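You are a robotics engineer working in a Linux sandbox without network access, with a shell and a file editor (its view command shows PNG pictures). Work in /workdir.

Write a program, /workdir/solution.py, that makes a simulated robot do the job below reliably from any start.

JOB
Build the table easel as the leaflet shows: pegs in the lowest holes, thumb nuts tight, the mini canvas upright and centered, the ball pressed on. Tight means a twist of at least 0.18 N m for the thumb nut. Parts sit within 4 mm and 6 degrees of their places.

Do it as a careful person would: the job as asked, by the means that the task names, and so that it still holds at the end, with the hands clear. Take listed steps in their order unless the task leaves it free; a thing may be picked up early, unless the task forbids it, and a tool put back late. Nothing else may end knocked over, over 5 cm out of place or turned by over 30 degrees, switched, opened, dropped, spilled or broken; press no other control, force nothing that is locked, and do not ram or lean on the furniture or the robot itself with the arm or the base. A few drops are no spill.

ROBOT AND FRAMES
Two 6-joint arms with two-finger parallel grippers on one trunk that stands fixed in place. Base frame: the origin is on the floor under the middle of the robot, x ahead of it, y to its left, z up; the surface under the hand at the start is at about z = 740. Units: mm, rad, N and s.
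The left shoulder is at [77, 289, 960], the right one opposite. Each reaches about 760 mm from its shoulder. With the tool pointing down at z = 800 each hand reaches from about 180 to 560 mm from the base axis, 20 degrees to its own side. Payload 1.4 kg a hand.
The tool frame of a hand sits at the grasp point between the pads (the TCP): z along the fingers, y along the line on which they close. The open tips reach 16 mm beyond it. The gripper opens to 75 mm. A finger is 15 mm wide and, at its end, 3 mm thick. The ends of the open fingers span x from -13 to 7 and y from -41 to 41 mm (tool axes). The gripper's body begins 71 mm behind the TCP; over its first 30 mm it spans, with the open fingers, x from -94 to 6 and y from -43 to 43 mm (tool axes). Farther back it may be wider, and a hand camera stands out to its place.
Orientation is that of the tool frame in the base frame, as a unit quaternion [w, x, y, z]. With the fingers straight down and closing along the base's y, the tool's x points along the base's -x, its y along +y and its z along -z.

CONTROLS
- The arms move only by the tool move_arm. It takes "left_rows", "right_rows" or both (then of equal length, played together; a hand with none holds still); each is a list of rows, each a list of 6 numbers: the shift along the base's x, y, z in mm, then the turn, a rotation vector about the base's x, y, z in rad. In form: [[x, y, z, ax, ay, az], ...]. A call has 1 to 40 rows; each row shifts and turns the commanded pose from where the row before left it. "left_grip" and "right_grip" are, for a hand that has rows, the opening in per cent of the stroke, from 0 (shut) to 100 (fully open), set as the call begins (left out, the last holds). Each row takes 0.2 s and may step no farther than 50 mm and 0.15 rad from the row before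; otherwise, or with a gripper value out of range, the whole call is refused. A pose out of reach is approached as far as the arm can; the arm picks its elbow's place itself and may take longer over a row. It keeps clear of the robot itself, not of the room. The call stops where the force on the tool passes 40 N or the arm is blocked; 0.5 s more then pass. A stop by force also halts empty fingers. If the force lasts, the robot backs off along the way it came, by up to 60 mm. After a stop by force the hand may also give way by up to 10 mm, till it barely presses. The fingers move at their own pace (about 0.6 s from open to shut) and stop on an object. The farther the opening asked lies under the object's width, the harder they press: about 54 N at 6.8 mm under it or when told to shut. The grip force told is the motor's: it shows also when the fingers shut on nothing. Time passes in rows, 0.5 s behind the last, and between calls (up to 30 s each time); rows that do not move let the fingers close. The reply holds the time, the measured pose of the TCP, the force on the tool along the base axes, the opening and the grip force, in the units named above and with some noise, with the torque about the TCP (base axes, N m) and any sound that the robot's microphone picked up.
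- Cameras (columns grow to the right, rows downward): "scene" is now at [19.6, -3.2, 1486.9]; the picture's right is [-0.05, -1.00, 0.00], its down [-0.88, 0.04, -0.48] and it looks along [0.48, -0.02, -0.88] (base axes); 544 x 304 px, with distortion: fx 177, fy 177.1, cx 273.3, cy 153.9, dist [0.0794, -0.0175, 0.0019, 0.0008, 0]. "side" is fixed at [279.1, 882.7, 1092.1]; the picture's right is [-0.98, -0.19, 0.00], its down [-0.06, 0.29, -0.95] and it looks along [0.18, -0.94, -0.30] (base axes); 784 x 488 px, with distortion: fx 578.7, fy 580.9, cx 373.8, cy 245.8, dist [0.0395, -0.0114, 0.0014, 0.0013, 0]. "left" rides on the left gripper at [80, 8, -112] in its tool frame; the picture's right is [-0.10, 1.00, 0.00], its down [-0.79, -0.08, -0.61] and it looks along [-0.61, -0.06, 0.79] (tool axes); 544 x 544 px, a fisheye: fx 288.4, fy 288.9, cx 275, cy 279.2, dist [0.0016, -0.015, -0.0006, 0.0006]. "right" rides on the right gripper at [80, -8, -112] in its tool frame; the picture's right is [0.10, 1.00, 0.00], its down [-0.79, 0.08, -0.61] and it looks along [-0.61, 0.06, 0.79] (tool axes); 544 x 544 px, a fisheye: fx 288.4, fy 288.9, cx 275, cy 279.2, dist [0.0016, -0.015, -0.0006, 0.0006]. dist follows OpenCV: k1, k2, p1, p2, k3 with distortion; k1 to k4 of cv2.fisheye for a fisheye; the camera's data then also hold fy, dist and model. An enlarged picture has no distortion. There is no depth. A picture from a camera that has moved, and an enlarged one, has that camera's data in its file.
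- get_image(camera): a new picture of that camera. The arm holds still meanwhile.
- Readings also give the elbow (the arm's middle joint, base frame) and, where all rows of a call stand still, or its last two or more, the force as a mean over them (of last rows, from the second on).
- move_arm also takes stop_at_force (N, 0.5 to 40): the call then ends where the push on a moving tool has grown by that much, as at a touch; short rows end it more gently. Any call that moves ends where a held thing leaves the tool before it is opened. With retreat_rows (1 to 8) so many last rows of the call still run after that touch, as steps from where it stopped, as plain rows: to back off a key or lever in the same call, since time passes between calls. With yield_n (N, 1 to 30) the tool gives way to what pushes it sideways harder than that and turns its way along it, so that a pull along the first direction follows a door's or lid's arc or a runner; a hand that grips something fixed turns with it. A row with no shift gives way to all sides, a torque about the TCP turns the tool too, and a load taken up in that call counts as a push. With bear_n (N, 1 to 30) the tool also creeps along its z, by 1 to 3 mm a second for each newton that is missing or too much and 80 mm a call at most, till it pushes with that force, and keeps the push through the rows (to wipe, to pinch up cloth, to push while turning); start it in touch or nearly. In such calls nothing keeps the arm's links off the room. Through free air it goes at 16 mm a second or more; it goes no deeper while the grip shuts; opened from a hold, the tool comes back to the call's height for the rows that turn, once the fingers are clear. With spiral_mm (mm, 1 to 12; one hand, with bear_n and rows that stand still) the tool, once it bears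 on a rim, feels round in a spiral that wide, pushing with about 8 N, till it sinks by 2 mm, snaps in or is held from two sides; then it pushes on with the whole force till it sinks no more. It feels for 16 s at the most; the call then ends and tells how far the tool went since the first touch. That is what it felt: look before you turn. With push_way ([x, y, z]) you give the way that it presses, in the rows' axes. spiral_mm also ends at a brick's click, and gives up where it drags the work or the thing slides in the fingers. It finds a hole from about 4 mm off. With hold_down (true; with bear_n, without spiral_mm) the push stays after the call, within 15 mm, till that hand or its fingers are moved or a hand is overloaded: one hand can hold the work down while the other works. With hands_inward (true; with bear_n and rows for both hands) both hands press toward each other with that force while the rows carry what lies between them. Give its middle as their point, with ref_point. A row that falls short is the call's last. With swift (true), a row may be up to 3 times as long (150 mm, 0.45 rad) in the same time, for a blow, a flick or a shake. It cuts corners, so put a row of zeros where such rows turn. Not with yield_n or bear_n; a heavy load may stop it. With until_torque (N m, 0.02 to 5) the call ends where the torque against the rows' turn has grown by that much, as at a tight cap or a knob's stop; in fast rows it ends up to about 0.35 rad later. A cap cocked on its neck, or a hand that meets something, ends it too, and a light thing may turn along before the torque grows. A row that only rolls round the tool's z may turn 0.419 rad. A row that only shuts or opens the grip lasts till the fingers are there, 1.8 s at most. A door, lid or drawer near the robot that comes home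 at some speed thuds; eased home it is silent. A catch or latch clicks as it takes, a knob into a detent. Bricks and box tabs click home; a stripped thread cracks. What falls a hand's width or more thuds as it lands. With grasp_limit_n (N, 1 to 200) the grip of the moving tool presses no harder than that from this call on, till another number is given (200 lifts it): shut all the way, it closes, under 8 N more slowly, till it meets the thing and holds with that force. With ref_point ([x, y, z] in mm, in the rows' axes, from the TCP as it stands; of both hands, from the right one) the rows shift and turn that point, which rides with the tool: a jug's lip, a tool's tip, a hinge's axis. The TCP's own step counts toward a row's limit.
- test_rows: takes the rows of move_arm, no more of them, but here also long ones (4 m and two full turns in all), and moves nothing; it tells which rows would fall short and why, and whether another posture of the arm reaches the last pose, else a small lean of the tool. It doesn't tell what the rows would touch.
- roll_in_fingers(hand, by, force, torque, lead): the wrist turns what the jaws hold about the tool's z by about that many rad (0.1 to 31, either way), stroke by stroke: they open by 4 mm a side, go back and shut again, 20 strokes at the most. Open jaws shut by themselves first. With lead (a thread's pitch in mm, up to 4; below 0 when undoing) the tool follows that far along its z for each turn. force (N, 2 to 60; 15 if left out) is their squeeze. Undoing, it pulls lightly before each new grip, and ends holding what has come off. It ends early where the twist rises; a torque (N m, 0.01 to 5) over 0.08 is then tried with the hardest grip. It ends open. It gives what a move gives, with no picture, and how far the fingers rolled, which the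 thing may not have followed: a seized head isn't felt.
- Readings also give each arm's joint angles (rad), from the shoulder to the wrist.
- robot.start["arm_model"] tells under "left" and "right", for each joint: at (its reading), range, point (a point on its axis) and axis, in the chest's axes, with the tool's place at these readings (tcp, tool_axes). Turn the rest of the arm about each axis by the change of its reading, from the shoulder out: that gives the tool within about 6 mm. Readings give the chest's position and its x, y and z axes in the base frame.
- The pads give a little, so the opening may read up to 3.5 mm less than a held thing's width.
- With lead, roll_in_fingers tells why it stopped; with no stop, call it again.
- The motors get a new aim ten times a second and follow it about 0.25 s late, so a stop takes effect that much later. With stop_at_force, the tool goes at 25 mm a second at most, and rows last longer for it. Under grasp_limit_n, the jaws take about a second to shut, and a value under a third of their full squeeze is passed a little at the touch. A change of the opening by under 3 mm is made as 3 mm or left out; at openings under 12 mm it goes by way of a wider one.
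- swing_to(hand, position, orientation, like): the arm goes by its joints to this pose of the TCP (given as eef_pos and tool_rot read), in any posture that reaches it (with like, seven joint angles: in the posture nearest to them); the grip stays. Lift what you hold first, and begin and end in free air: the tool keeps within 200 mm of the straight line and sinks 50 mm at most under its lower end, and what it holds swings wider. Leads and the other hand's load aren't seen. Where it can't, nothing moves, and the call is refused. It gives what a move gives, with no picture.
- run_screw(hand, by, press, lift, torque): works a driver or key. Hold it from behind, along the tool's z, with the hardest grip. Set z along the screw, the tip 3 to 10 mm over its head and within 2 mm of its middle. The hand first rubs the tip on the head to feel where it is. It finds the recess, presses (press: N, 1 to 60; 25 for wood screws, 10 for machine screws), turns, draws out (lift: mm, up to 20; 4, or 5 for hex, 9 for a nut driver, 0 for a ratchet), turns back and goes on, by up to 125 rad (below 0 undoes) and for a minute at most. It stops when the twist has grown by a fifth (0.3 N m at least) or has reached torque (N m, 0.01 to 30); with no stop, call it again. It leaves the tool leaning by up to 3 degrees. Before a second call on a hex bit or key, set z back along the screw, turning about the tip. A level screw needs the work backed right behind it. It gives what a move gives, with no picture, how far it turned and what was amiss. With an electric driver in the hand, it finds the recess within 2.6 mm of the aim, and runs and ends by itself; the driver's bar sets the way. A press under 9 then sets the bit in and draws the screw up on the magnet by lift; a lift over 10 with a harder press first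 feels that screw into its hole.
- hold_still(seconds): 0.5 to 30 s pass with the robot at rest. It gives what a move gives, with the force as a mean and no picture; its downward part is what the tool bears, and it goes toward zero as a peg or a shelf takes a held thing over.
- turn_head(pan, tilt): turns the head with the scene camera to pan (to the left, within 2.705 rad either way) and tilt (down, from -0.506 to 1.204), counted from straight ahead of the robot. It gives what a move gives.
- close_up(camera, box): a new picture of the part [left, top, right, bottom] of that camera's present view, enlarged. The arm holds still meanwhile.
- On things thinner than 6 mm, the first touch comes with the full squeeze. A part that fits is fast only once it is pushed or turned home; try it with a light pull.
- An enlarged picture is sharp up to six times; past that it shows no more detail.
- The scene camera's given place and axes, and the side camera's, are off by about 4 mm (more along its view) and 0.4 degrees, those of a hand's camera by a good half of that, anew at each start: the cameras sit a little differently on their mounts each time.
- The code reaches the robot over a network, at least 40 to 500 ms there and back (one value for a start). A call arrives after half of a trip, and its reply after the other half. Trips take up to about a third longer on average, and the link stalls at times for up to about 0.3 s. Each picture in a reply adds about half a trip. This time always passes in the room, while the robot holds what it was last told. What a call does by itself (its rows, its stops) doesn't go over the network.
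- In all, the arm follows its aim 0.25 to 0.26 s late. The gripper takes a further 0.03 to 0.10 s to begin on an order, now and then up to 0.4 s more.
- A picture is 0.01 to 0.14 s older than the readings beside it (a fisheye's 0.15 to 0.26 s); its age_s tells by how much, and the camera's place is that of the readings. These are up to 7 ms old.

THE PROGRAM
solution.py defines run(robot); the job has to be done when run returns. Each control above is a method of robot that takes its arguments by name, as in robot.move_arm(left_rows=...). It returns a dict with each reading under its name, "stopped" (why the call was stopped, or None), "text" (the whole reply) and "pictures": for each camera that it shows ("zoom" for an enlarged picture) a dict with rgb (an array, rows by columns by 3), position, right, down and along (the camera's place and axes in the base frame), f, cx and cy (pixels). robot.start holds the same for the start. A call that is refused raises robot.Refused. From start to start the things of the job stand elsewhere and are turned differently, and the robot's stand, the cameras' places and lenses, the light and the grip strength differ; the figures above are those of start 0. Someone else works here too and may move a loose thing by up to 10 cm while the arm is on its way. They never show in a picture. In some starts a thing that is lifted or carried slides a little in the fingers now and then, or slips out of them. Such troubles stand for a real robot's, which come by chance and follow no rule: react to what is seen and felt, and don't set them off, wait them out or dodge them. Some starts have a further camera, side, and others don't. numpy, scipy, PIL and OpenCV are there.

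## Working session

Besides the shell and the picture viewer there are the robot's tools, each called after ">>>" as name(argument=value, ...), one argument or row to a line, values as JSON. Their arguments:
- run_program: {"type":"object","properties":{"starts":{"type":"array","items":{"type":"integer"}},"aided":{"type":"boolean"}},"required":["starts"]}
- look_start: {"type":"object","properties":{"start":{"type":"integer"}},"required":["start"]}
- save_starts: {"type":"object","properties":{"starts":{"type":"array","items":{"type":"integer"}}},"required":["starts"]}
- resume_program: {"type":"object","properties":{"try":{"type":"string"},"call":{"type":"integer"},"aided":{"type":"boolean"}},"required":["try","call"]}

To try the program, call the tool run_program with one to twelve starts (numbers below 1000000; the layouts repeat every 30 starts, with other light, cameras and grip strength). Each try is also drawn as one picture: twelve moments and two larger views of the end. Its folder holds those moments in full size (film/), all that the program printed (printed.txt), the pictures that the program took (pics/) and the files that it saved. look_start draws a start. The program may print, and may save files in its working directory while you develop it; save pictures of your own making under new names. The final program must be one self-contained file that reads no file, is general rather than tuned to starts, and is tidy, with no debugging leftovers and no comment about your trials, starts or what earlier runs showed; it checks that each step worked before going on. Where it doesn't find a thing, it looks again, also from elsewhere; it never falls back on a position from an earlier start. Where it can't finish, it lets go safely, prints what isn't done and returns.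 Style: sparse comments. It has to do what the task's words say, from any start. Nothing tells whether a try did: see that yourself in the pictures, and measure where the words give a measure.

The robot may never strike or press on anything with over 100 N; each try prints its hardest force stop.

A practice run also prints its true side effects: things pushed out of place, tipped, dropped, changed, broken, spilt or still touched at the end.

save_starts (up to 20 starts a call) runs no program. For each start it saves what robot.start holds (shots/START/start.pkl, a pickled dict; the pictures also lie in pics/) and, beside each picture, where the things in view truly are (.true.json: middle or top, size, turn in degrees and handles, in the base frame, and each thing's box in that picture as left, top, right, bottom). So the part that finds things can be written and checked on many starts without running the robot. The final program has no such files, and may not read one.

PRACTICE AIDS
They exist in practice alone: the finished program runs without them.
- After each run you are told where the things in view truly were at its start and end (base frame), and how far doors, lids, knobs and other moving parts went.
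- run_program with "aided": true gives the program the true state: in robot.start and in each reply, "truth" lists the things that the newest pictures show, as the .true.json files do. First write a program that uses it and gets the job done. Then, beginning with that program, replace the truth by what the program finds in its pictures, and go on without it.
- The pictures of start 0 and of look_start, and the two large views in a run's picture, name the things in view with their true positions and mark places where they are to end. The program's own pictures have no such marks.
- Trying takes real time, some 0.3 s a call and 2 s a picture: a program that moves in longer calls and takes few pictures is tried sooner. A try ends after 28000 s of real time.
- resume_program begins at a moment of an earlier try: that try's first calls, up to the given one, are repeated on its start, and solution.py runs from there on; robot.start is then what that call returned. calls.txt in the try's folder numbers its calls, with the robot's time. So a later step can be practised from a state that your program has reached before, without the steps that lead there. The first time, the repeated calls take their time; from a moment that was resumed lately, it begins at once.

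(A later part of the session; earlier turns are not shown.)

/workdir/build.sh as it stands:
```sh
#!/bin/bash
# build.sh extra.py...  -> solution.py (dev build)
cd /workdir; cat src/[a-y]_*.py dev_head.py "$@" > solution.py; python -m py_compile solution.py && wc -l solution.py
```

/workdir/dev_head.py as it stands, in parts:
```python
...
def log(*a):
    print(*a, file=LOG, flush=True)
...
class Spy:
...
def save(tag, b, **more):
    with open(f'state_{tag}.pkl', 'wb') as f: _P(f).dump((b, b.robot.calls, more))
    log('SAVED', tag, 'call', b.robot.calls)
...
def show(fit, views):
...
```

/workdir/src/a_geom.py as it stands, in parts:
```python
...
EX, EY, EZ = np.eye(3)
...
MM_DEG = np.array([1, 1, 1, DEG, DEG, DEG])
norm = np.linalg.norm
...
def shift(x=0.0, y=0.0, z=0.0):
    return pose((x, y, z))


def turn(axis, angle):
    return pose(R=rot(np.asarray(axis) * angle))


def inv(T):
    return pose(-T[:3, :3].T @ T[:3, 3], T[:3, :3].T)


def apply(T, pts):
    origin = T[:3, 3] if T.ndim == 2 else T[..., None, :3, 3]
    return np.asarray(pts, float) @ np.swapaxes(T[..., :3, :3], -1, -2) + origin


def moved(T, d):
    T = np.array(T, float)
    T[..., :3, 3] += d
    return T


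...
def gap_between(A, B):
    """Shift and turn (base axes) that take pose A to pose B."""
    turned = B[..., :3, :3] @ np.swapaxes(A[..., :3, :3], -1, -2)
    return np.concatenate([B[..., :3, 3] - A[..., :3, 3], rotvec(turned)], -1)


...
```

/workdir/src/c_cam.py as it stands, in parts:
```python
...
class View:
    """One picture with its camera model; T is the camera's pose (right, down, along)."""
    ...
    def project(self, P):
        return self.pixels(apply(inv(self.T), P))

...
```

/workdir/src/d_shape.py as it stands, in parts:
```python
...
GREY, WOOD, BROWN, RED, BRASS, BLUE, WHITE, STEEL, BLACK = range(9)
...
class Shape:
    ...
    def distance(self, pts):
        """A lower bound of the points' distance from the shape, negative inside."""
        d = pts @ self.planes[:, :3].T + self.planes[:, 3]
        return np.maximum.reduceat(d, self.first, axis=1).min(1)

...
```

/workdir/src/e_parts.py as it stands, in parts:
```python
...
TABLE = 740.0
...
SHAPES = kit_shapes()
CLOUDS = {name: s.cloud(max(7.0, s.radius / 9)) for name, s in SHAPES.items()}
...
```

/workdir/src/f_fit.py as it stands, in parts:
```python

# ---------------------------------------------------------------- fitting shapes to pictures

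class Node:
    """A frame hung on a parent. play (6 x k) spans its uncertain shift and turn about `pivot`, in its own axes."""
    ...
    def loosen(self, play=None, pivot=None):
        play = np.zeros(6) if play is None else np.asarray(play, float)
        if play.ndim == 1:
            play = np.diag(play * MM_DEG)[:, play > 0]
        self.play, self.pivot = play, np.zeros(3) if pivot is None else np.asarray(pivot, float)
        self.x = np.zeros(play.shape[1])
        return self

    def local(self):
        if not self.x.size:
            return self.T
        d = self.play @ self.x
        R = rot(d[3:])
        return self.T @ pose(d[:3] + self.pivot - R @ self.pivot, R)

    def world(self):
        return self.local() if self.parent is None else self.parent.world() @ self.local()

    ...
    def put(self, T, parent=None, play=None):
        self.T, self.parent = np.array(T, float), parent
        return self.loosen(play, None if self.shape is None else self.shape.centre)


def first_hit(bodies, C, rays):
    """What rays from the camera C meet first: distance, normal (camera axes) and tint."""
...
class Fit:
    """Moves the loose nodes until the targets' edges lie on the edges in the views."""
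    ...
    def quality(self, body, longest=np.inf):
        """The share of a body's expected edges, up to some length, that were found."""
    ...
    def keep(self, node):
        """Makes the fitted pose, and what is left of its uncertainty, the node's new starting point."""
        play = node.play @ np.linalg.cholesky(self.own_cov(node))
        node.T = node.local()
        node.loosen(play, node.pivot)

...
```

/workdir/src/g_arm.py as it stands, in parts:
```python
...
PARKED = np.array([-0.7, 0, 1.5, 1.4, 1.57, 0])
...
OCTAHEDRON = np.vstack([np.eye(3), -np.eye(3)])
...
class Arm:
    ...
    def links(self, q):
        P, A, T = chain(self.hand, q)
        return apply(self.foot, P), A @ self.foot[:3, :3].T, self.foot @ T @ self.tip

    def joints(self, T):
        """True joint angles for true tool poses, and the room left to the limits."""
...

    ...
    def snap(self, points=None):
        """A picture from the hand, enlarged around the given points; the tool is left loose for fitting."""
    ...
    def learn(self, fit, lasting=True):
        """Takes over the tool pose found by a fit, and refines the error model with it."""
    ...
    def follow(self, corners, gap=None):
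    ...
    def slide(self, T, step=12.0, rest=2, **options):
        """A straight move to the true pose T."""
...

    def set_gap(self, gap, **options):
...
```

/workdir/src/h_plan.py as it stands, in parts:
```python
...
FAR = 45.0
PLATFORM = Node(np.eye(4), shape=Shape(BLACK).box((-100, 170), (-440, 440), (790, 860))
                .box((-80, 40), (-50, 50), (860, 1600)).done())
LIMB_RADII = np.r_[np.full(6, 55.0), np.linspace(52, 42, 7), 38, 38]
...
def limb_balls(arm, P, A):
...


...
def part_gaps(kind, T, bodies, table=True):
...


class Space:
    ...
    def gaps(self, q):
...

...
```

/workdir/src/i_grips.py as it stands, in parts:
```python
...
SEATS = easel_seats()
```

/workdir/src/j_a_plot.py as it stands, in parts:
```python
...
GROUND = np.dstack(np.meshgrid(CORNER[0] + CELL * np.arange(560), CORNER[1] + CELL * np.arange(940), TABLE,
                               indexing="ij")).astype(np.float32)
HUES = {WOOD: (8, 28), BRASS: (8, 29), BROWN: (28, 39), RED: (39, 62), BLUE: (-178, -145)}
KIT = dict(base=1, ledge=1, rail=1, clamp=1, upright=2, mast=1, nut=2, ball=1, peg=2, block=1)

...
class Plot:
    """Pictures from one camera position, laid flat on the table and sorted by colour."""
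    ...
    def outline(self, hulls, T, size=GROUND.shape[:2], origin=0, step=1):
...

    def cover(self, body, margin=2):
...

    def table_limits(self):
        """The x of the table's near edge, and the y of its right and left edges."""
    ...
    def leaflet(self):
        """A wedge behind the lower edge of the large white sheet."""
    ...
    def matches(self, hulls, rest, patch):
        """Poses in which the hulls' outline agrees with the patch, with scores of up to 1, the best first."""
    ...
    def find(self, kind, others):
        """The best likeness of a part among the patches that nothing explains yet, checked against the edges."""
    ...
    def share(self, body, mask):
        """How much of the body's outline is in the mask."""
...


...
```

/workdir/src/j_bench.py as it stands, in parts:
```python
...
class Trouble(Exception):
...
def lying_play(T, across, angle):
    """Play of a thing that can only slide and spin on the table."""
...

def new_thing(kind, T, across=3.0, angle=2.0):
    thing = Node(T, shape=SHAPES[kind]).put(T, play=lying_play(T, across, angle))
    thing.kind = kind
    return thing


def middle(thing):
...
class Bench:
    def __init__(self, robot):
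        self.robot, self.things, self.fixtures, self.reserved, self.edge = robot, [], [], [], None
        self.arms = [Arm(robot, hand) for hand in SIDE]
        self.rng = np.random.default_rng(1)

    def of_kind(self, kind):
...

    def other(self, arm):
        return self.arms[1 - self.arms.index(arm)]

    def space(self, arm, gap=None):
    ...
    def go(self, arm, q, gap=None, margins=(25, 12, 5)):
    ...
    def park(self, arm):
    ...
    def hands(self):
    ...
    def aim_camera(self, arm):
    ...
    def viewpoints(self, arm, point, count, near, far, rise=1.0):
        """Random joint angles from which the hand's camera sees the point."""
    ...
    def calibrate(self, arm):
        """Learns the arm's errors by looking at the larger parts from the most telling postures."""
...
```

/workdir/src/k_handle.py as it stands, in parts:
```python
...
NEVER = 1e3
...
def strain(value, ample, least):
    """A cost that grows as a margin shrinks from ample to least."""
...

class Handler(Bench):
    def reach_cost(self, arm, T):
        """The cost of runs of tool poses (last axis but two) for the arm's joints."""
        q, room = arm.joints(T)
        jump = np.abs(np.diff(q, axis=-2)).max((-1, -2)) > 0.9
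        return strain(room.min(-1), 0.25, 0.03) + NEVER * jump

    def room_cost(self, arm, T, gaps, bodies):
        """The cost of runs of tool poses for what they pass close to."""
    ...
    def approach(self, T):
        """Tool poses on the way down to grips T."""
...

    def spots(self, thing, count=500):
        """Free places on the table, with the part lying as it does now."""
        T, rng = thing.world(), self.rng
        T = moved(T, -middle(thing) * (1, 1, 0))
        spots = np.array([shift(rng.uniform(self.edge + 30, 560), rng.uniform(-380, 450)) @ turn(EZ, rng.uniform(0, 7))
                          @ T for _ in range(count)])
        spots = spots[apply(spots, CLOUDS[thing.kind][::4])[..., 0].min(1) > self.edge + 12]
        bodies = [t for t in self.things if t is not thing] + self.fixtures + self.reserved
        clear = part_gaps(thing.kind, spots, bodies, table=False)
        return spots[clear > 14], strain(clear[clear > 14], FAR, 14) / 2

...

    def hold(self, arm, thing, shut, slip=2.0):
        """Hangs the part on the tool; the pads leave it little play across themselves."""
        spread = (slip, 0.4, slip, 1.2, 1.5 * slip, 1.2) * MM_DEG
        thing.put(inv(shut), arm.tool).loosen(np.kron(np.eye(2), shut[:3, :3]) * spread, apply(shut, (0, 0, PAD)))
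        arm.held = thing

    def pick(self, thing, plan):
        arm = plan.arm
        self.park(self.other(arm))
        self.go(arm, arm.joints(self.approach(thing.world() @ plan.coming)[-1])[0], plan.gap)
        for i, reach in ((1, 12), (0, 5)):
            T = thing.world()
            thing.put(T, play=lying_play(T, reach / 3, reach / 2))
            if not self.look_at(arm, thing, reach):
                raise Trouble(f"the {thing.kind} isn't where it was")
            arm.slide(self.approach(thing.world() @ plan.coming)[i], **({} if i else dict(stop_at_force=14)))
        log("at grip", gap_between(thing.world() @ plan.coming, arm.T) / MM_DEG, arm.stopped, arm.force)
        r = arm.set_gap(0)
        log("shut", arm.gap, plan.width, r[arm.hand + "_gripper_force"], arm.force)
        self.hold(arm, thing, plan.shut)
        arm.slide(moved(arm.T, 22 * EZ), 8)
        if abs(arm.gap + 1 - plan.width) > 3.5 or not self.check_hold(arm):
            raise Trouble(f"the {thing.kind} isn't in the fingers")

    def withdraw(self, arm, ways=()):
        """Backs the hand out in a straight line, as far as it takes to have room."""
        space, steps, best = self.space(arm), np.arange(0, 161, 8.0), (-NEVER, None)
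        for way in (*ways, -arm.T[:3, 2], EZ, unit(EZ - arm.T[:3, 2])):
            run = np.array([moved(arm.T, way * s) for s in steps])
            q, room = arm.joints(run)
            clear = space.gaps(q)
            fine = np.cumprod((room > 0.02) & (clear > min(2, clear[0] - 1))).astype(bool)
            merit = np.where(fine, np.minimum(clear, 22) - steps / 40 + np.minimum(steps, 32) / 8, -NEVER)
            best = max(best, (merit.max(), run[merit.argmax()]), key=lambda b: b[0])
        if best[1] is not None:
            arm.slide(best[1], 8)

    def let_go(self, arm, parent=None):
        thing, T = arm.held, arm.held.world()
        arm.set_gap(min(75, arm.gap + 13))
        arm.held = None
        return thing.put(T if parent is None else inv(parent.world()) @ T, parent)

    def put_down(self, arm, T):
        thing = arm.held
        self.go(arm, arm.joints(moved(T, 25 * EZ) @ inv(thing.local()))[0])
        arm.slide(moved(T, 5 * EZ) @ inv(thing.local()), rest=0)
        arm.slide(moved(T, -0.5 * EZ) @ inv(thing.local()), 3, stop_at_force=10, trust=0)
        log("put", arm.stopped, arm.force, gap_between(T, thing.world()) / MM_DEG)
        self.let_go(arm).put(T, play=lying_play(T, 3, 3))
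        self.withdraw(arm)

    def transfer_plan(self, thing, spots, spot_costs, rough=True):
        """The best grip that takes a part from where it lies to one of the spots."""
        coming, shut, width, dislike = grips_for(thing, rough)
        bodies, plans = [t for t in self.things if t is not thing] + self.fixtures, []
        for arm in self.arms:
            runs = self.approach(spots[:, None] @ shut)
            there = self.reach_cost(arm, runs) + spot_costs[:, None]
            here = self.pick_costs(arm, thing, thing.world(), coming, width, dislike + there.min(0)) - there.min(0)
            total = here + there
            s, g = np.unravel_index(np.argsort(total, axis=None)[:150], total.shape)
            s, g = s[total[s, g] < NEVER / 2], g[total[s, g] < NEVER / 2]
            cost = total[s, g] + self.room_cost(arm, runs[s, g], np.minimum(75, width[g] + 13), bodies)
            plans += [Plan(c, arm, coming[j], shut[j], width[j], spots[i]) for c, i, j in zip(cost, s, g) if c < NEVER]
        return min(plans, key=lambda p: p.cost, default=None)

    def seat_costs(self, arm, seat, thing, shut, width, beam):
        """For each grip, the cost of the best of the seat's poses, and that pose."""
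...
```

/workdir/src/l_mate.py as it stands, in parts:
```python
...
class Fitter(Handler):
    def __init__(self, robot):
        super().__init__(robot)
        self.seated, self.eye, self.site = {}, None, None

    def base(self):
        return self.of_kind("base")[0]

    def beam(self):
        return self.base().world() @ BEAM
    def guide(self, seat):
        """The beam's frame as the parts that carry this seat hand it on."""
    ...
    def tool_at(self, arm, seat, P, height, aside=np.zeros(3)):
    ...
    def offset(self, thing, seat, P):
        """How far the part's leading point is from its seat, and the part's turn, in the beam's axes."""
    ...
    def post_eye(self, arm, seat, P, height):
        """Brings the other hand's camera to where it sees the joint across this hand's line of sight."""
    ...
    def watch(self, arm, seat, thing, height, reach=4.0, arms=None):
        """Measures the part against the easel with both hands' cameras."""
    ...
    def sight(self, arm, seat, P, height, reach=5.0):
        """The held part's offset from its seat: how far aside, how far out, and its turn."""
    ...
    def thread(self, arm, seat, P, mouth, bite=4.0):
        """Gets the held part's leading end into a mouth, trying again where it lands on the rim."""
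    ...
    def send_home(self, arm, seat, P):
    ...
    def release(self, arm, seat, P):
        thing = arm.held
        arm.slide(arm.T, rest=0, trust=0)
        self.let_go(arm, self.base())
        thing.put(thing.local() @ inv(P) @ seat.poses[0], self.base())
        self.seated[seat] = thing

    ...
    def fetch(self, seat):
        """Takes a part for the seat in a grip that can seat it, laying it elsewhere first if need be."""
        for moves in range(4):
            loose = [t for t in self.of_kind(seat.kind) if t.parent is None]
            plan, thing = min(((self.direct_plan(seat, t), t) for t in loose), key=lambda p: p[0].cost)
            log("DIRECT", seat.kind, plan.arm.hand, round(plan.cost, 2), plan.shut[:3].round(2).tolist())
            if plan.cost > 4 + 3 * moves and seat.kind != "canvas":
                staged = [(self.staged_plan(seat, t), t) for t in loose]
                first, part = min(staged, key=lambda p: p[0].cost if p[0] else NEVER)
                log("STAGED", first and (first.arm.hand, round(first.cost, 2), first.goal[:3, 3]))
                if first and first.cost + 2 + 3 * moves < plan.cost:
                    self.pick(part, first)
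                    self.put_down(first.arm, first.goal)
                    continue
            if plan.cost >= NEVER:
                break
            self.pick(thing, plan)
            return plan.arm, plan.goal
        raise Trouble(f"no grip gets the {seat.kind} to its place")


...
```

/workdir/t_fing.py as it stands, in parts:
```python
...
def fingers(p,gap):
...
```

```bash
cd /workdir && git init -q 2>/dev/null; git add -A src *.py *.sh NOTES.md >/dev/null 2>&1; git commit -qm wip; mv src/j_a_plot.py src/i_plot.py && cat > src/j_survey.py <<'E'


# ---------------------------------------------------------------- keeping track of where things are

CUBE = np.array([(x, y, z) for x in (-1, 1) for y in (-1, 1) for z in (-1, 1)], float)
STAND = SHAPES["holder"].hulls + [hull + (0, 0, 6) for hull in SHAPES["canvas"].hulls]


class Surveyor(Bench):
    def overview(self):
        for arm in self.arms:
            self.park(arm)
        if self.head is None:
            self.robot.turn_head(pan=0, tilt=1.07)
            whole = View(self.robot.get_image(camera="scene")["pictures"]["scene"])
            uv = whole.project([(x, y, TABLE) for x in (170, 900) for y in (-560, 740)])
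            low, half = np.maximum(uv.min(0), 4), (np.minimum(uv.max(0), (whole.w - 5, whole.h - 5)) - uv.min(0)) / 2
            self.tiles = [[int(v) for v in np.r_[low + half * k - 4, low + half * k + half + 4]]
                          for k in ((0, 0), (0, 1), (1, 0), (1, 1))]
            self.head = Node(whole.T)
        self.overview_views = [View(self.robot.close_up(camera="scene", box=box)["pictures"]["zoom"]) for box in self.tiles]
        for view in self.overview_views:
            view.node = self.head
        return Plot(self.overview_views)

    def mask_room(self, plot, beyond=0):
        plot.unknown |= ((GROUND[..., 0] < self.edge - beyond) | (GROUND[..., 1] < self.ends[0])
                         | (GROUND[..., 1] > self.ends[1]))
        for body in self.fixtures + self.hands():
            plot.cover(body, 0)
        plot.unknown |= plot.outline(PLATFORM.shape.hulls[:1], np.eye(4))
        for arm in self.arms:
            balls = limb_balls(arm, *arm.links(arm.q[None])[:2])[0]
            plot.unknown |= plot.outline([c + 0.7 * r * CUBE for c, r in zip(balls, LIMB_RADII) if c[2] + r < plot.eye[2]],
                                         np.eye(4))

    def first_survey(self):
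        plot = self.overview()
        self.edge, *self.ends = plot.table_limits()
        self.mask_room(plot)
        found = plot.matches(STAND, shift(z=TABLE), plot.tinted[BLUE] | plot.tinted[BLACK] | plot.tinted[WHITE])
        if not found or found[0][0] < 0.5:
            raise Trouble("the canvas and its holder can't be found")
        T = found[0][1]
        facing = np.sign((plot.eye - T[:3, 3]) @ T[:3, 1])
        face = plot.outline([np.array([(x, 9 * facing, z) for x in (-80, 80) for z in (45, 140)])], T)
        painted = (plot.tinted[BLUE] | plot.tinted[BLACK])[face].mean() > 0.4
        T = T @ turn(EZ, math.pi * (painted == (facing > 0)))
        self.things = [new_thing("holder", T, 5, 2), new_thing("canvas", T @ shift(z=6), 5, 2)]
        Fit(plot.views, self.things, [], 10)
        for thing in self.things:
            thing.put(thing.local(), play=lying_play(T, 4, 1.5))
            plot.cover(thing, 4)
        self.fixtures = [body for body in [plot.leaflet()] if body]
        self.mask_room(plot)
        self.find_missing(plot)

    def missing(self):
        return [kind for kind, n in KIT.items() for _ in range(n - len(self.of_kind(kind)))]

    def find_missing(self, plot):
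        for kind in self.missing():
            thing = plot.find(kind, self.things + self.hands())
            log("found", kind, thing and middle(thing))
            if thing:
                self.things.append(thing)
                plot.cover(thing)

    def align_head(self):
        """Brings the first survey into line with what the hands have seen since."""
        self.head.loosen([5, 5, 6, 0.6, 0.6, 0.6])
        for reach in (16, 5):
            fit = Fit(self.overview_views, self.things, [], reach, 2)
        log("head", self.head.play @ self.head.x / MM_DEG, [round(fit.quality(t), 2) for t in self.things])
        for node in fit.nodes:
            fit.keep(node)
        self.head.loosen()

    def confirm(self, plot, group):
        """Checks that a thing, with what hangs on it, is where it was thought to be or hidden from view."""
        thing = group[0]
        if np.mean([plot.share(t, plot.unknown) for t in group]) > 0.6:
            return not thing.doubted
        for t in group[1:]:
            t.loosen()
        thing.put(thing.local(), play=lying_play(thing.local(), 4, 400 / thing.shape.radius))
        for reach in (10, 4):
            fit = Fit(plot.views, group, self.things + self.hands(), reach, 2)
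        tinted = plot.share(thing, plot.tinted[thing.shape.tint] | plot.tinted[BLACK] | plot.unknown)
        log("confirm", thing.kind, round(fit.quality(thing), 2), round(tinted, 2))
        good = fit.quality(thing) > (0.8 if thing.doubted else 0.62) and (tinted > 0.6 or len(group) > 1 or thing.kind == "canvas")
        thing.put(thing.local() if good else thing.T, play=lying_play(thing.T, 3, 1))
        return good

    def survey(self):
        """Looks over the table again and finds what has moved."""
        plot = self.overview()
        self.mask_room(plot)
        for thing in sorted((t for t in self.things if t.parent is None), key=lambda t: -t.shape.radius):
            group = [thing] + [t for t in self.things if t.parent is thing]
            if not self.confirm(plot, group):
                if len(group) > 1:
                    self.relocate(plot, group)
                elif thing.kind != "holder":
                    self.things.remove(thing)
                    continue
            thing.doubted = False
            for t in group:
                plot.cover(t)
        self.find_missing(plot)
        self.search()

    def relocate(self, plot, group):
        hulls = [apply(inv(group[0].world()) @ t.world(), hull) for t in group for hull in t.shape.hulls]
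        patch = np.any([plot.tinted[t.shape.tint] for t in group], 0) | plot.tinted[BLUE] * (len(group) > 10)
        found = plot.matches(hulls, shift(z=TABLE), patch)
        if found and found[0][0] > 0.5:
            group[0].put(found[0][1])
            self.confirm(plot, group)

    def search(self):
        """Looks with the hands into the places that the head can't see."""
        xs, ys = np.meshgrid(np.arange(self.edge - 30, 800, 22), np.arange(self.ends[0] + 10, self.ends[1], 22))
        ground = np.c_[xs.ravel(), ys.ravel(), np.full(xs.size, TABLE + 7)]
        bodies = self.things + self.fixtures + [PLATFORM]
        ground = ground[np.min([b.shape.distance(apply(inv(b.world()), ground)) for b in self.fixtures + [PLATFORM]], 0) > 0]
        need = np.where(in_view(self.head.world(), ground, bodies + self.hands(), 0), 0.02, 1.0)
        for _ in range(8):
            if not set(self.missing()) - {"block"}:
                return
            options = []
            for arm in self.arms:
                aims = ground[self.rng.choice(len(ground), 12, p=need / need.sum())]
                q = np.vstack([self.viewpoints(arm, aim, 120, 260, 420, 1.5)[:6] for aim in aims])
                for qi in q[self.space(arm).gaps(q) > 35] if len(q) else []:
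                    C = arm.links(qi)[2] @ arm.lens.T
                    seen = in_view(C, ground, bodies + [Node(C @ inv(arm.lens.T), shape=arm.fingers.shape)], 0.7)
                    seen &= norm(ground - C[:3, 3], axis=1) < 480
                    options.append((need @ seen, arm, qi, seen))
            _, arm, q, seen = max(options, key=lambda o: o[0])
            self.go(arm, q)
            view = arm.snap()
            arm.tool.loosen()
            plot = Plot([view])
            self.mask_room(plot, 40)
            for thing in self.things:
                plot.cover(thing, 4)
            self.find_missing(plot)
            need[seen] *= 0.05
            self.park(arm)


def in_view(C, points, bodies, cone):
    own = apply(inv(C), points)
    depth = norm(own, axis=1)
    return (first_hit(bodies, C, own / depth[:, None])[0] > depth - 2) & (own[:, 2] > cone * depth)
E
cat > src/n_build.py <<'E'


# ---------------------------------------------------------------- the job

class Builder(Planner):
    def prepare(self):
        for arm in self.arms:
            self.aim_camera(arm)
            arm.follow([PARKED])
        self.first_survey()
        if not self.of_kind("base"):
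            raise Trouble("the base can't be found")
        self.base().loosen()
        for arm in self.arms:
            self.calibrate(arm)
            self.park(arm)
        self.align_head()
        self.search()

    def line_up(self, arm, seat):
        """Brings the held part before its seat and returns the pose to seat it in."""
        thing = arm.held
        for _ in range(3):
            cost, P = self.seat_costs(arm, seat, thing, inv(thing.local())[None], np.array([arm.gap]), self.guide(seat))
            log("line up", cost)
            if cost[0] >= NEVER:
                break
            before = thing.local()
            self.go(arm, arm.joints(self.tool_at(arm, seat, P[0], seat.travel + 18))[0])
            self.check_hold(arm)
            slid = gap_between(before, thing.local())
            if norm(slid[:3]) + 100 * norm(slid[3:]) < 6:
                return P[0]
        raise Trouble(f"the {thing.kind} is held badly")

    def install(self, seat):
        arm = self.fetch(seat)
        thing, P = arm.held, self.line_up(arm, seat)
        self.post_eye(arm, seat, P, seat.mouths[0])
        self.sight(arm, seat, P, seat.mouths[0], 8)
        save(f"{SEATS.index(seat)}h", self, P=P)
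        self.at_seat = seat
        for mouth in seat.mouths:
            self.thread(arm, seat, P, mouth)
        log("HOME", self.send_home(arm, seat, P))
        self.release(arm, seat, P)
        self.withdraw(arm)
        self.at_seat = None
        self.watch(arm, seat, thing, 10, 6)
        log("after", self.offset(thing, seat, seat.poses[0]) / MM_DEG)
        if self.eye:
            self.park(self.eye)
            self.eye = None

    def lay_down(self, arm):
        thing = arm.held
        spots, cost = self.spots(thing, thing.taken_from)
        runs = self.approach(spots @ inv(thing.local()))
        cost = cost + self.reach_cost(arm, runs)
        best = np.argsort(cost)[:60]
        bodies = [t for t in self.things if t is not thing] + self.fixtures
        cost = cost[best] + self.room_cost(arm, runs[best], np.full(len(best), min(75, arm.gap + 13)), bodies)
        self.put_down(arm, spots[best[cost.argmin()]])

    def recover(self):
        """Frees the hands and takes stock."""
        ways = [self.guide(self.at_seat)[:3, :3] @ self.at_seat.out] if self.at_seat else []
        for arm in sorted(self.arms, key=lambda a: a.held is None):
            if arm.held and arm.gap < 2:
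                self.things.remove(arm.held)
                arm.held = None
            if arm.held is None and arm.gap < 30:
                arm.set_gap(30)
            if arm.held and self.at_seat:
                out = self.offset(arm.held, self.at_seat, self.at_seat.poses[0])[:3] @ self.at_seat.out
                arm.slide(moved(arm.T, ways[0] * max(0, self.at_seat.travel + 10 - out)), 6)
            self.withdraw(arm, ways)
        self.eye = self.at_seat = None
        for arm in self.arms:
            if arm.held:
                self.park(self.other(arm))
                self.lay_down(arm)
        self.survey()

    def persist(self, step, *args):
        for attempt in range(6):
            try:
                if attempt:
                    self.recover()
                return step(*args)
            except Trouble as trouble:
                log("TROUBLE", trouble)
                last = trouble
        raise last
E
python - <<'E'
def sub(f,a,b,n=1):
    s=open(f).read(); assert a in s,(f,a); open(f,'w').write(s.replace(a,b,n))
sub('src/j_bench.py','''        self.robot, self.things, self.fixtures, self.reserved, self.edge = robot, [], [], [], None
''','''        self.robot, self.things, self.fixtures, self.reserved = robot, [], [], []
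        self.edge = self.ends = self.head = self.tiles = self.overview_views = None
''')
sub('src/j_bench.py','    thing.kind = kind\n','    thing.kind, thing.doubted, thing.taken_from = kind, False, T\n')
sub('src/j_bench.py','''    def other(self''','''    def base(self):
        return self.of_kind("base")[0]

    def other(self''')
sub('src/l_mate.py','''    def base(self):
        return self.of_kind("base")[0]

''','')
sub('src/l_mate.py','self.seated, self.eye, self.site = {}, None, None','self.seated, self.eye, self.site, self.at_seat = {}, None, None, None')
sub('src/l_mate.py','return plan.arm, plan.goal','return plan.arm')
sub('src/l_mate.py','''            loose = [t for t in self.of_kind(seat.kind) if t.parent is None]
''','''            loose = [t for t in self.of_kind(seat.kind) if t.parent is None]
            if not loose:
                raise Trouble(f"the {seat.kind} can't be found")
''')
sub('src/i_plot.py','nut=2, ball=1, peg=2, block=1)','nut=2, ball=1, peg=2, block=1, canvas=1)')
sub('src/k_handle.py','class Handler(Bench)','class Handler(Surveyor)')
s=open('src/k_handle.py').read()
a=s.index('    def spots('); b=s.index('    def hold(')
s=s[:a]+'''    def spots(self, thing, T=None, count=500):
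        """Free places on the table, with the part lying as it does now or as at T."""
        T, rng = thing.world() if T is None else T, self.rng
        T = moved(T, -apply(T, thing.shape.centre) * (1, 1, 0))
        spots = np.array([shift(rng.uniform(self.edge + 40, 560), rng.uniform(-380, 450)) @ turn(EZ, rng.uniform(0, 7))
                          @ T for _ in range(count)])
        covered = apply(spots, CLOUDS[thing.kind][::4])
        border = np.minimum(covered[..., 0].min(1) - self.edge, covered[..., 1].min(1) - self.ends[0])
        spots = spots[border > (70 if thing.kind in ("peg", "ball") else 15)]
        bodies = [t for t in self.things if t is not thing] + self.fixtures + self.reserved
        clear = part_gaps(thing.kind, spots, bodies, table=False)
        return spots[clear > 14], strain(clear[clear > 14], FAR, 14) / 2

    def look_at(self, arm, thing, reach, either_way=False):
        """Finds a lying part exactly; with either_way it may also lie end for end."""
        T, centre = thing.world(), middle(thing)
        view = arm.snap(centre + (thing.shape.radius + reach + 8) * OCTAHEDRON)
        rivals = [T, shift(*centre) @ turn(EZ, math.pi) @ shift(*-centre) @ T][:1 + either_way]
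        likeness = []
        for rival in rivals + [None]:
            if rival is None:
                best = int(np.argmax(likeness))
                if best == len(rivals) - 1:
                    break
            arm.loosen()
            start = rivals[best] if rival is None else rival
            thing.put(start, play=lying_play(start, reach / 3, reach * 15 / thing.shape.radius + 1))
            self.fit(arm, [view], [thing], reach, 2)
            fit = self.fit(arm, [view], [thing], 4, 2)
            likeness.append(fit.likeness(thing) + 0.02 * (rival is T))
        log("look", thing.kind, round(fit.quality(thing), 2), np.round(likeness, 2), thing.play @ thing.x / MM_DEG, arm.tool.play @ arm.tool.x / MM_DEG)
        if fit.quality(thing) < 0.55:
            show(fit, [view])
            thing.put(T).doubted = True
            raise Trouble(f"the {thing.kind} isn't where it was")
        fit.keep(thing)
        arm.learn(fit)
        if best:
            raise Trouble(f"the {thing.kind} lies the other way round")

    def check_hold(self, arm):
        """Finds how the part sits in the fingers."""
        thing = arm.held
        if arm.gap > 2:
            view = arm.snap(apply(arm.T, (10, 0, 10) + min(thing.shape.radius + 25, 110) * OCTAHEDRON))
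            arm.tool.loosen()
            for slip in (2, 7, 16):
                self.hold(arm, thing, inv(thing.T), slip)
                self.fit(arm, [view], [thing], 3 * slip, 2)
                fit = self.fit(arm, [view], [thing], 3, 2)
                log("hold", thing.kind, round(fit.quality(thing), 2), thing.play @ thing.x / MM_DEG, arm.gap)
                if fit.quality(thing) > 0.72 - 0.012 * slip:
                    fit.keep(thing)
                    return
            show(fit, [view])
            thing.x[:] = 0
        raise Trouble(f"the {thing.kind} isn't in the fingers as it should be")

'''+s[b:]
a=s.index('    def pick('); b=s.index('    def withdraw(')
s=s[:a]+'''    def pick(self, thing, plan):
        arm = plan.arm
        self.park(self.other(arm))
        self.go(arm, arm.joints(self.approach(thing.world() @ plan.coming)[-1])[0], plan.gap)
        self.look_at(arm, thing, 14, thing.kind in ("mast", "upright", "ledge", "clamp", "peg"))
        arm.slide(self.approach(thing.world() @ plan.coming)[1], trust=0.4)
        self.look_at(arm, thing, 5)
        arm.slide(thing.world() @ plan.coming, 6, stop_at_force=14)
        log("at grip", gap_between(thing.world() @ plan.coming, arm.T) / MM_DEG, arm.stopped, arm.force)
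        arm.set_gap(0)
        log("shut", arm.gap, plan.width, arm.force)
        if abs(arm.gap + 1 - plan.width) > 3.5:
            arm.set_gap(plan.gap)
            raise Trouble(f"the fingers missed the {thing.kind}")
        thing.taken_from = thing.world()
        self.hold(arm, thing, plan.shut)
        arm.slide(moved(arm.T, (38 if thing.kind == "canvas" else 22) * EZ), 8)
        self.check_hold(arm)

'''+s[b:]
a=s.index('    def let_go('); b=s.index('    def transfer_plan(')
s=s[:a]+'''    def let_go(self, arm, parent=None):
        """Takes the strain off the arm, and opens in two steps so that nothing is sent rolling."""
        thing, T, width = arm.held, arm.held.world(), arm.gap
        arm.slide(arm.T, rest=0, trust=0)
        for more in (5, 13):
            arm.set_gap(min(75, width + more))
        arm.held = None
        return thing.put(T if parent is None else inv(parent.world()) @ T, parent)

    def put_down(self, arm, T):
        thing = arm.held
        self.go(arm, arm.joints(moved(T, 25 * EZ) @ inv(thing.local()))[0])
        self.check_hold(arm)
        arm.slide(moved(T, 6 * EZ) @ inv(thing.local()), rest=0, trust=0.4)
        arm.slide(moved(T, -1 * EZ) @ inv(thing.local()), 3, stop_at_force=10, trust=0)
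        log("put", arm.stopped, arm.force, gap_between(T, thing.world()) / MM_DEG)
        self.let_go(arm).put(T, play=lying_play(T, 3, 3))
        self.withdraw(arm)

'''+s[b:]
open('src/k_handle.py','w').write(s)
sub('src/l_mate.py','''        arm.slide(arm.T, rest=0, trust=0)
        self.let_go''','''        self.let_go''')
E
cat > x8.py <<'E'
def run(robot):
    b = Builder(Spy(robot))
    b.prepare()
    save('p', b)
    b.persist(b.make_site)
    save('0', b)
    for n in range(6):
        b.persist(b.install, SEATS[n]); save(f'{n + 1}', b)
E
./build.sh x8.py
```

```text
2179 solution.py
bash: git: command not found
```

>>> run_program(
  starts=[3,8],
  aided=true,
)

```text
start 3: the program ran to its end; ended at 728 s after 454 calls; force stops 0; side effects: none; picture: runs/018_start3/film.png
truly, at the start (base frame, mm): easel base middle [486.0, 133.0, 764.0], turned -156.0 degrees; easel upright middle [363.0, 415.0, 748.0], turned 0.0 degrees; ledge peg middle [492.0, -24.0, 747.0], turned -146.0 degrees; easel upright middle [436.0, 426.0, 748.0], turned 24.0 degrees; ledge peg middle [395.0, -169.0, 747.0], turned 33.0 degrees; canvas ledge middle [410.0, -91.0, 750.0], turned 179.0 degrees; cross rail middle [527.0, -323.0, 748.0], turned 169.0 degrees; easel mast middle [302.0, 467.0, 746.0], turned 3.0 degrees; mini canvas middle [600.0, 466.0, 821.0], turned -121.0 degrees; canvas clamp middle [589.0, -83.0, 753.0], turned 146.0 degrees; thumb nut middle [445.0, -241.0, 747.0], turned -155.0 degrees; thumb nut middle [311.0, -10.0, 747.0], turned 108.0 degrees; mast ball middle [389.0, -232.0, 751.0], turned 161.0 degrees; peg holder middle [310.0, -200.0, 755.0], turned -90.0 degrees
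truly, at the end (base frame, mm): easel base middle [339.0, 48.0, 764.0], turned -180.0 degrees; easel upright middle [274.0, 58.0, 848.0], turned 0.0 degrees; ledge peg middle [274.0, 69.0, 803.0], turned 175.0 degrees; easel upright middle [404.0, 59.0, 848.0], turned 0.0 degrees; ledge peg middle [404.0, 71.0, 803.0], turned 171.0 degrees; canvas ledge middle [339.0, 77.0, 821.0], turned -180.0 degrees; cross rail middle [338.0, 45.0, 916.0], turned -180.0 degrees; easel mast middle [302.0, 467.0, 746.0], turned 3.0 degrees; mini canvas middle [600.0, 466.0, 821.0], turned -121.0 degrees; canvas clamp middle [589.0, -83.0, 753.0], turned 146.0 degrees; thumb nut middle [445.0, -241.0, 747.0], turned -155.0 degrees; thumb nut middle [262.0, -306.0, 747.0], turned 57.0 degrees; mast ball middle [389.0, -232.0, 751.0], turned 161.0 degrees; peg holder middle [310.0, -200.0, 755.0], turned -90.0 degrees; canvas holder middle [601.0, 466.0, 755.0], turned -121.0 degrees

start 8: the program crashed; ended at 702 s after 357 calls; force stops 0; side effects: none; picture: runs/018_start8/film.png
truly, at the start (base frame, mm): easel base middle [336.0, 140.0, 764.0], turned -171.0 degrees; easel upright middle [283.0, 445.0, 748.0], turned -1.0 degrees; ledge peg middle [188.0, 57.0, 747.0], turned 15.0 degrees; easel upright middle [360.0, 410.0, 748.0], turned -24.0 degrees; ledge peg middle [397.0, -271.0, 747.0], turned -88.0 degrees; canvas ledge middle [347.0, -32.0, 750.0], turned 173.0 degrees; cross rail middle [285.0, -159.0, 748.0], turned -6.0 degrees; easel mast middle [236.0, 415.0, 746.0], turned -4.0 degrees; mini canvas middle [582.0, 366.0, 821.0], turned -84.0 degrees; canvas clamp middle [517.0, -300.0, 753.0], turned 179.0 degrees; thumb nut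 middle [581.0, -156.0, 747.0], turned 120.0 degrees; thumb nut middle [315.0, -395.0, 747.0], turned 10.0 degrees; mast ball middle [516.0, 10.0, 751.0], turned 67.0 degrees; peg holder middle [260.0, -250.0, 755.0], turned -90.0 degrees; canvas holder middle [583.0, 366.0, 755.0], turned -84.0 degrees; leaflet middle [735.0, -76.0, 873.0], turned -94.0 degrees
truly, at the end (base frame, mm): easel base middle [328.0, -1.0, 764.0], turned 150.0 degrees; easel upright middle [390.0, -26.0, 848.0], turned -30.0 degrees; ledge peg middle [188.0, 57.0, 747.0], turned 15.0 degrees; easel upright middle [277.0, 39.0, 848.0], turned -30.0 degrees; ledge peg middle [396.0, -15.0, 803.0], turned 143.0 degrees; canvas ledge middle [483.0, 319.0, 750.0], turned -86.0 degrees; cross rail middle [285.0, -159.0, 748.0], turned -6.0 degrees; easel mast middle [236.0, 415.0, 746.0], turned -4.0 degrees; mini canvas middle [582.0, 366.0, 821.0], turned -84.0 degrees; canvas clamp middle [517.0, -300.0, 753.0], turned 179.0 degrees; thumb nut middle [581.0, -156.0, 747.0], turned 120.0 degrees; thumb nut middle [315.0, -395.0, 747.0], turned 10.0 degrees; mast ball middle [516.0, 10.0, 751.0], turned 67.0 degrees; wine charm box middle [280.0, -690.0, 753.0], turned -82.0 degrees; peg holder middle [260.0, -250.0, 755.0], turned -90.0 degrees; brush box middle [390.0, -730.0, 751.0], turned -92.0 degrees
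Traceback (most recent call last):
  File "solution.py", line 2179, in run
    b.persist(b.install, SEATS[n]); save(f'{n + 1}', b)
    ~~~~~~~~~^^^^^^^^^^^^^^^^^^^^^
  File "solution.py", line 2104, in persist
    raise last
  File "solution.py", line 2100, in persist
    return step(*args)
  File "solution.py", line 2047, in install
    arm = self.fetch(seat)
  File "solution.py", line 1881, in fetch
    raise Trouble(f"no grip gets the {seat.kind} to its place")
<run_path>.Trouble: no grip gets the peg to its place
```

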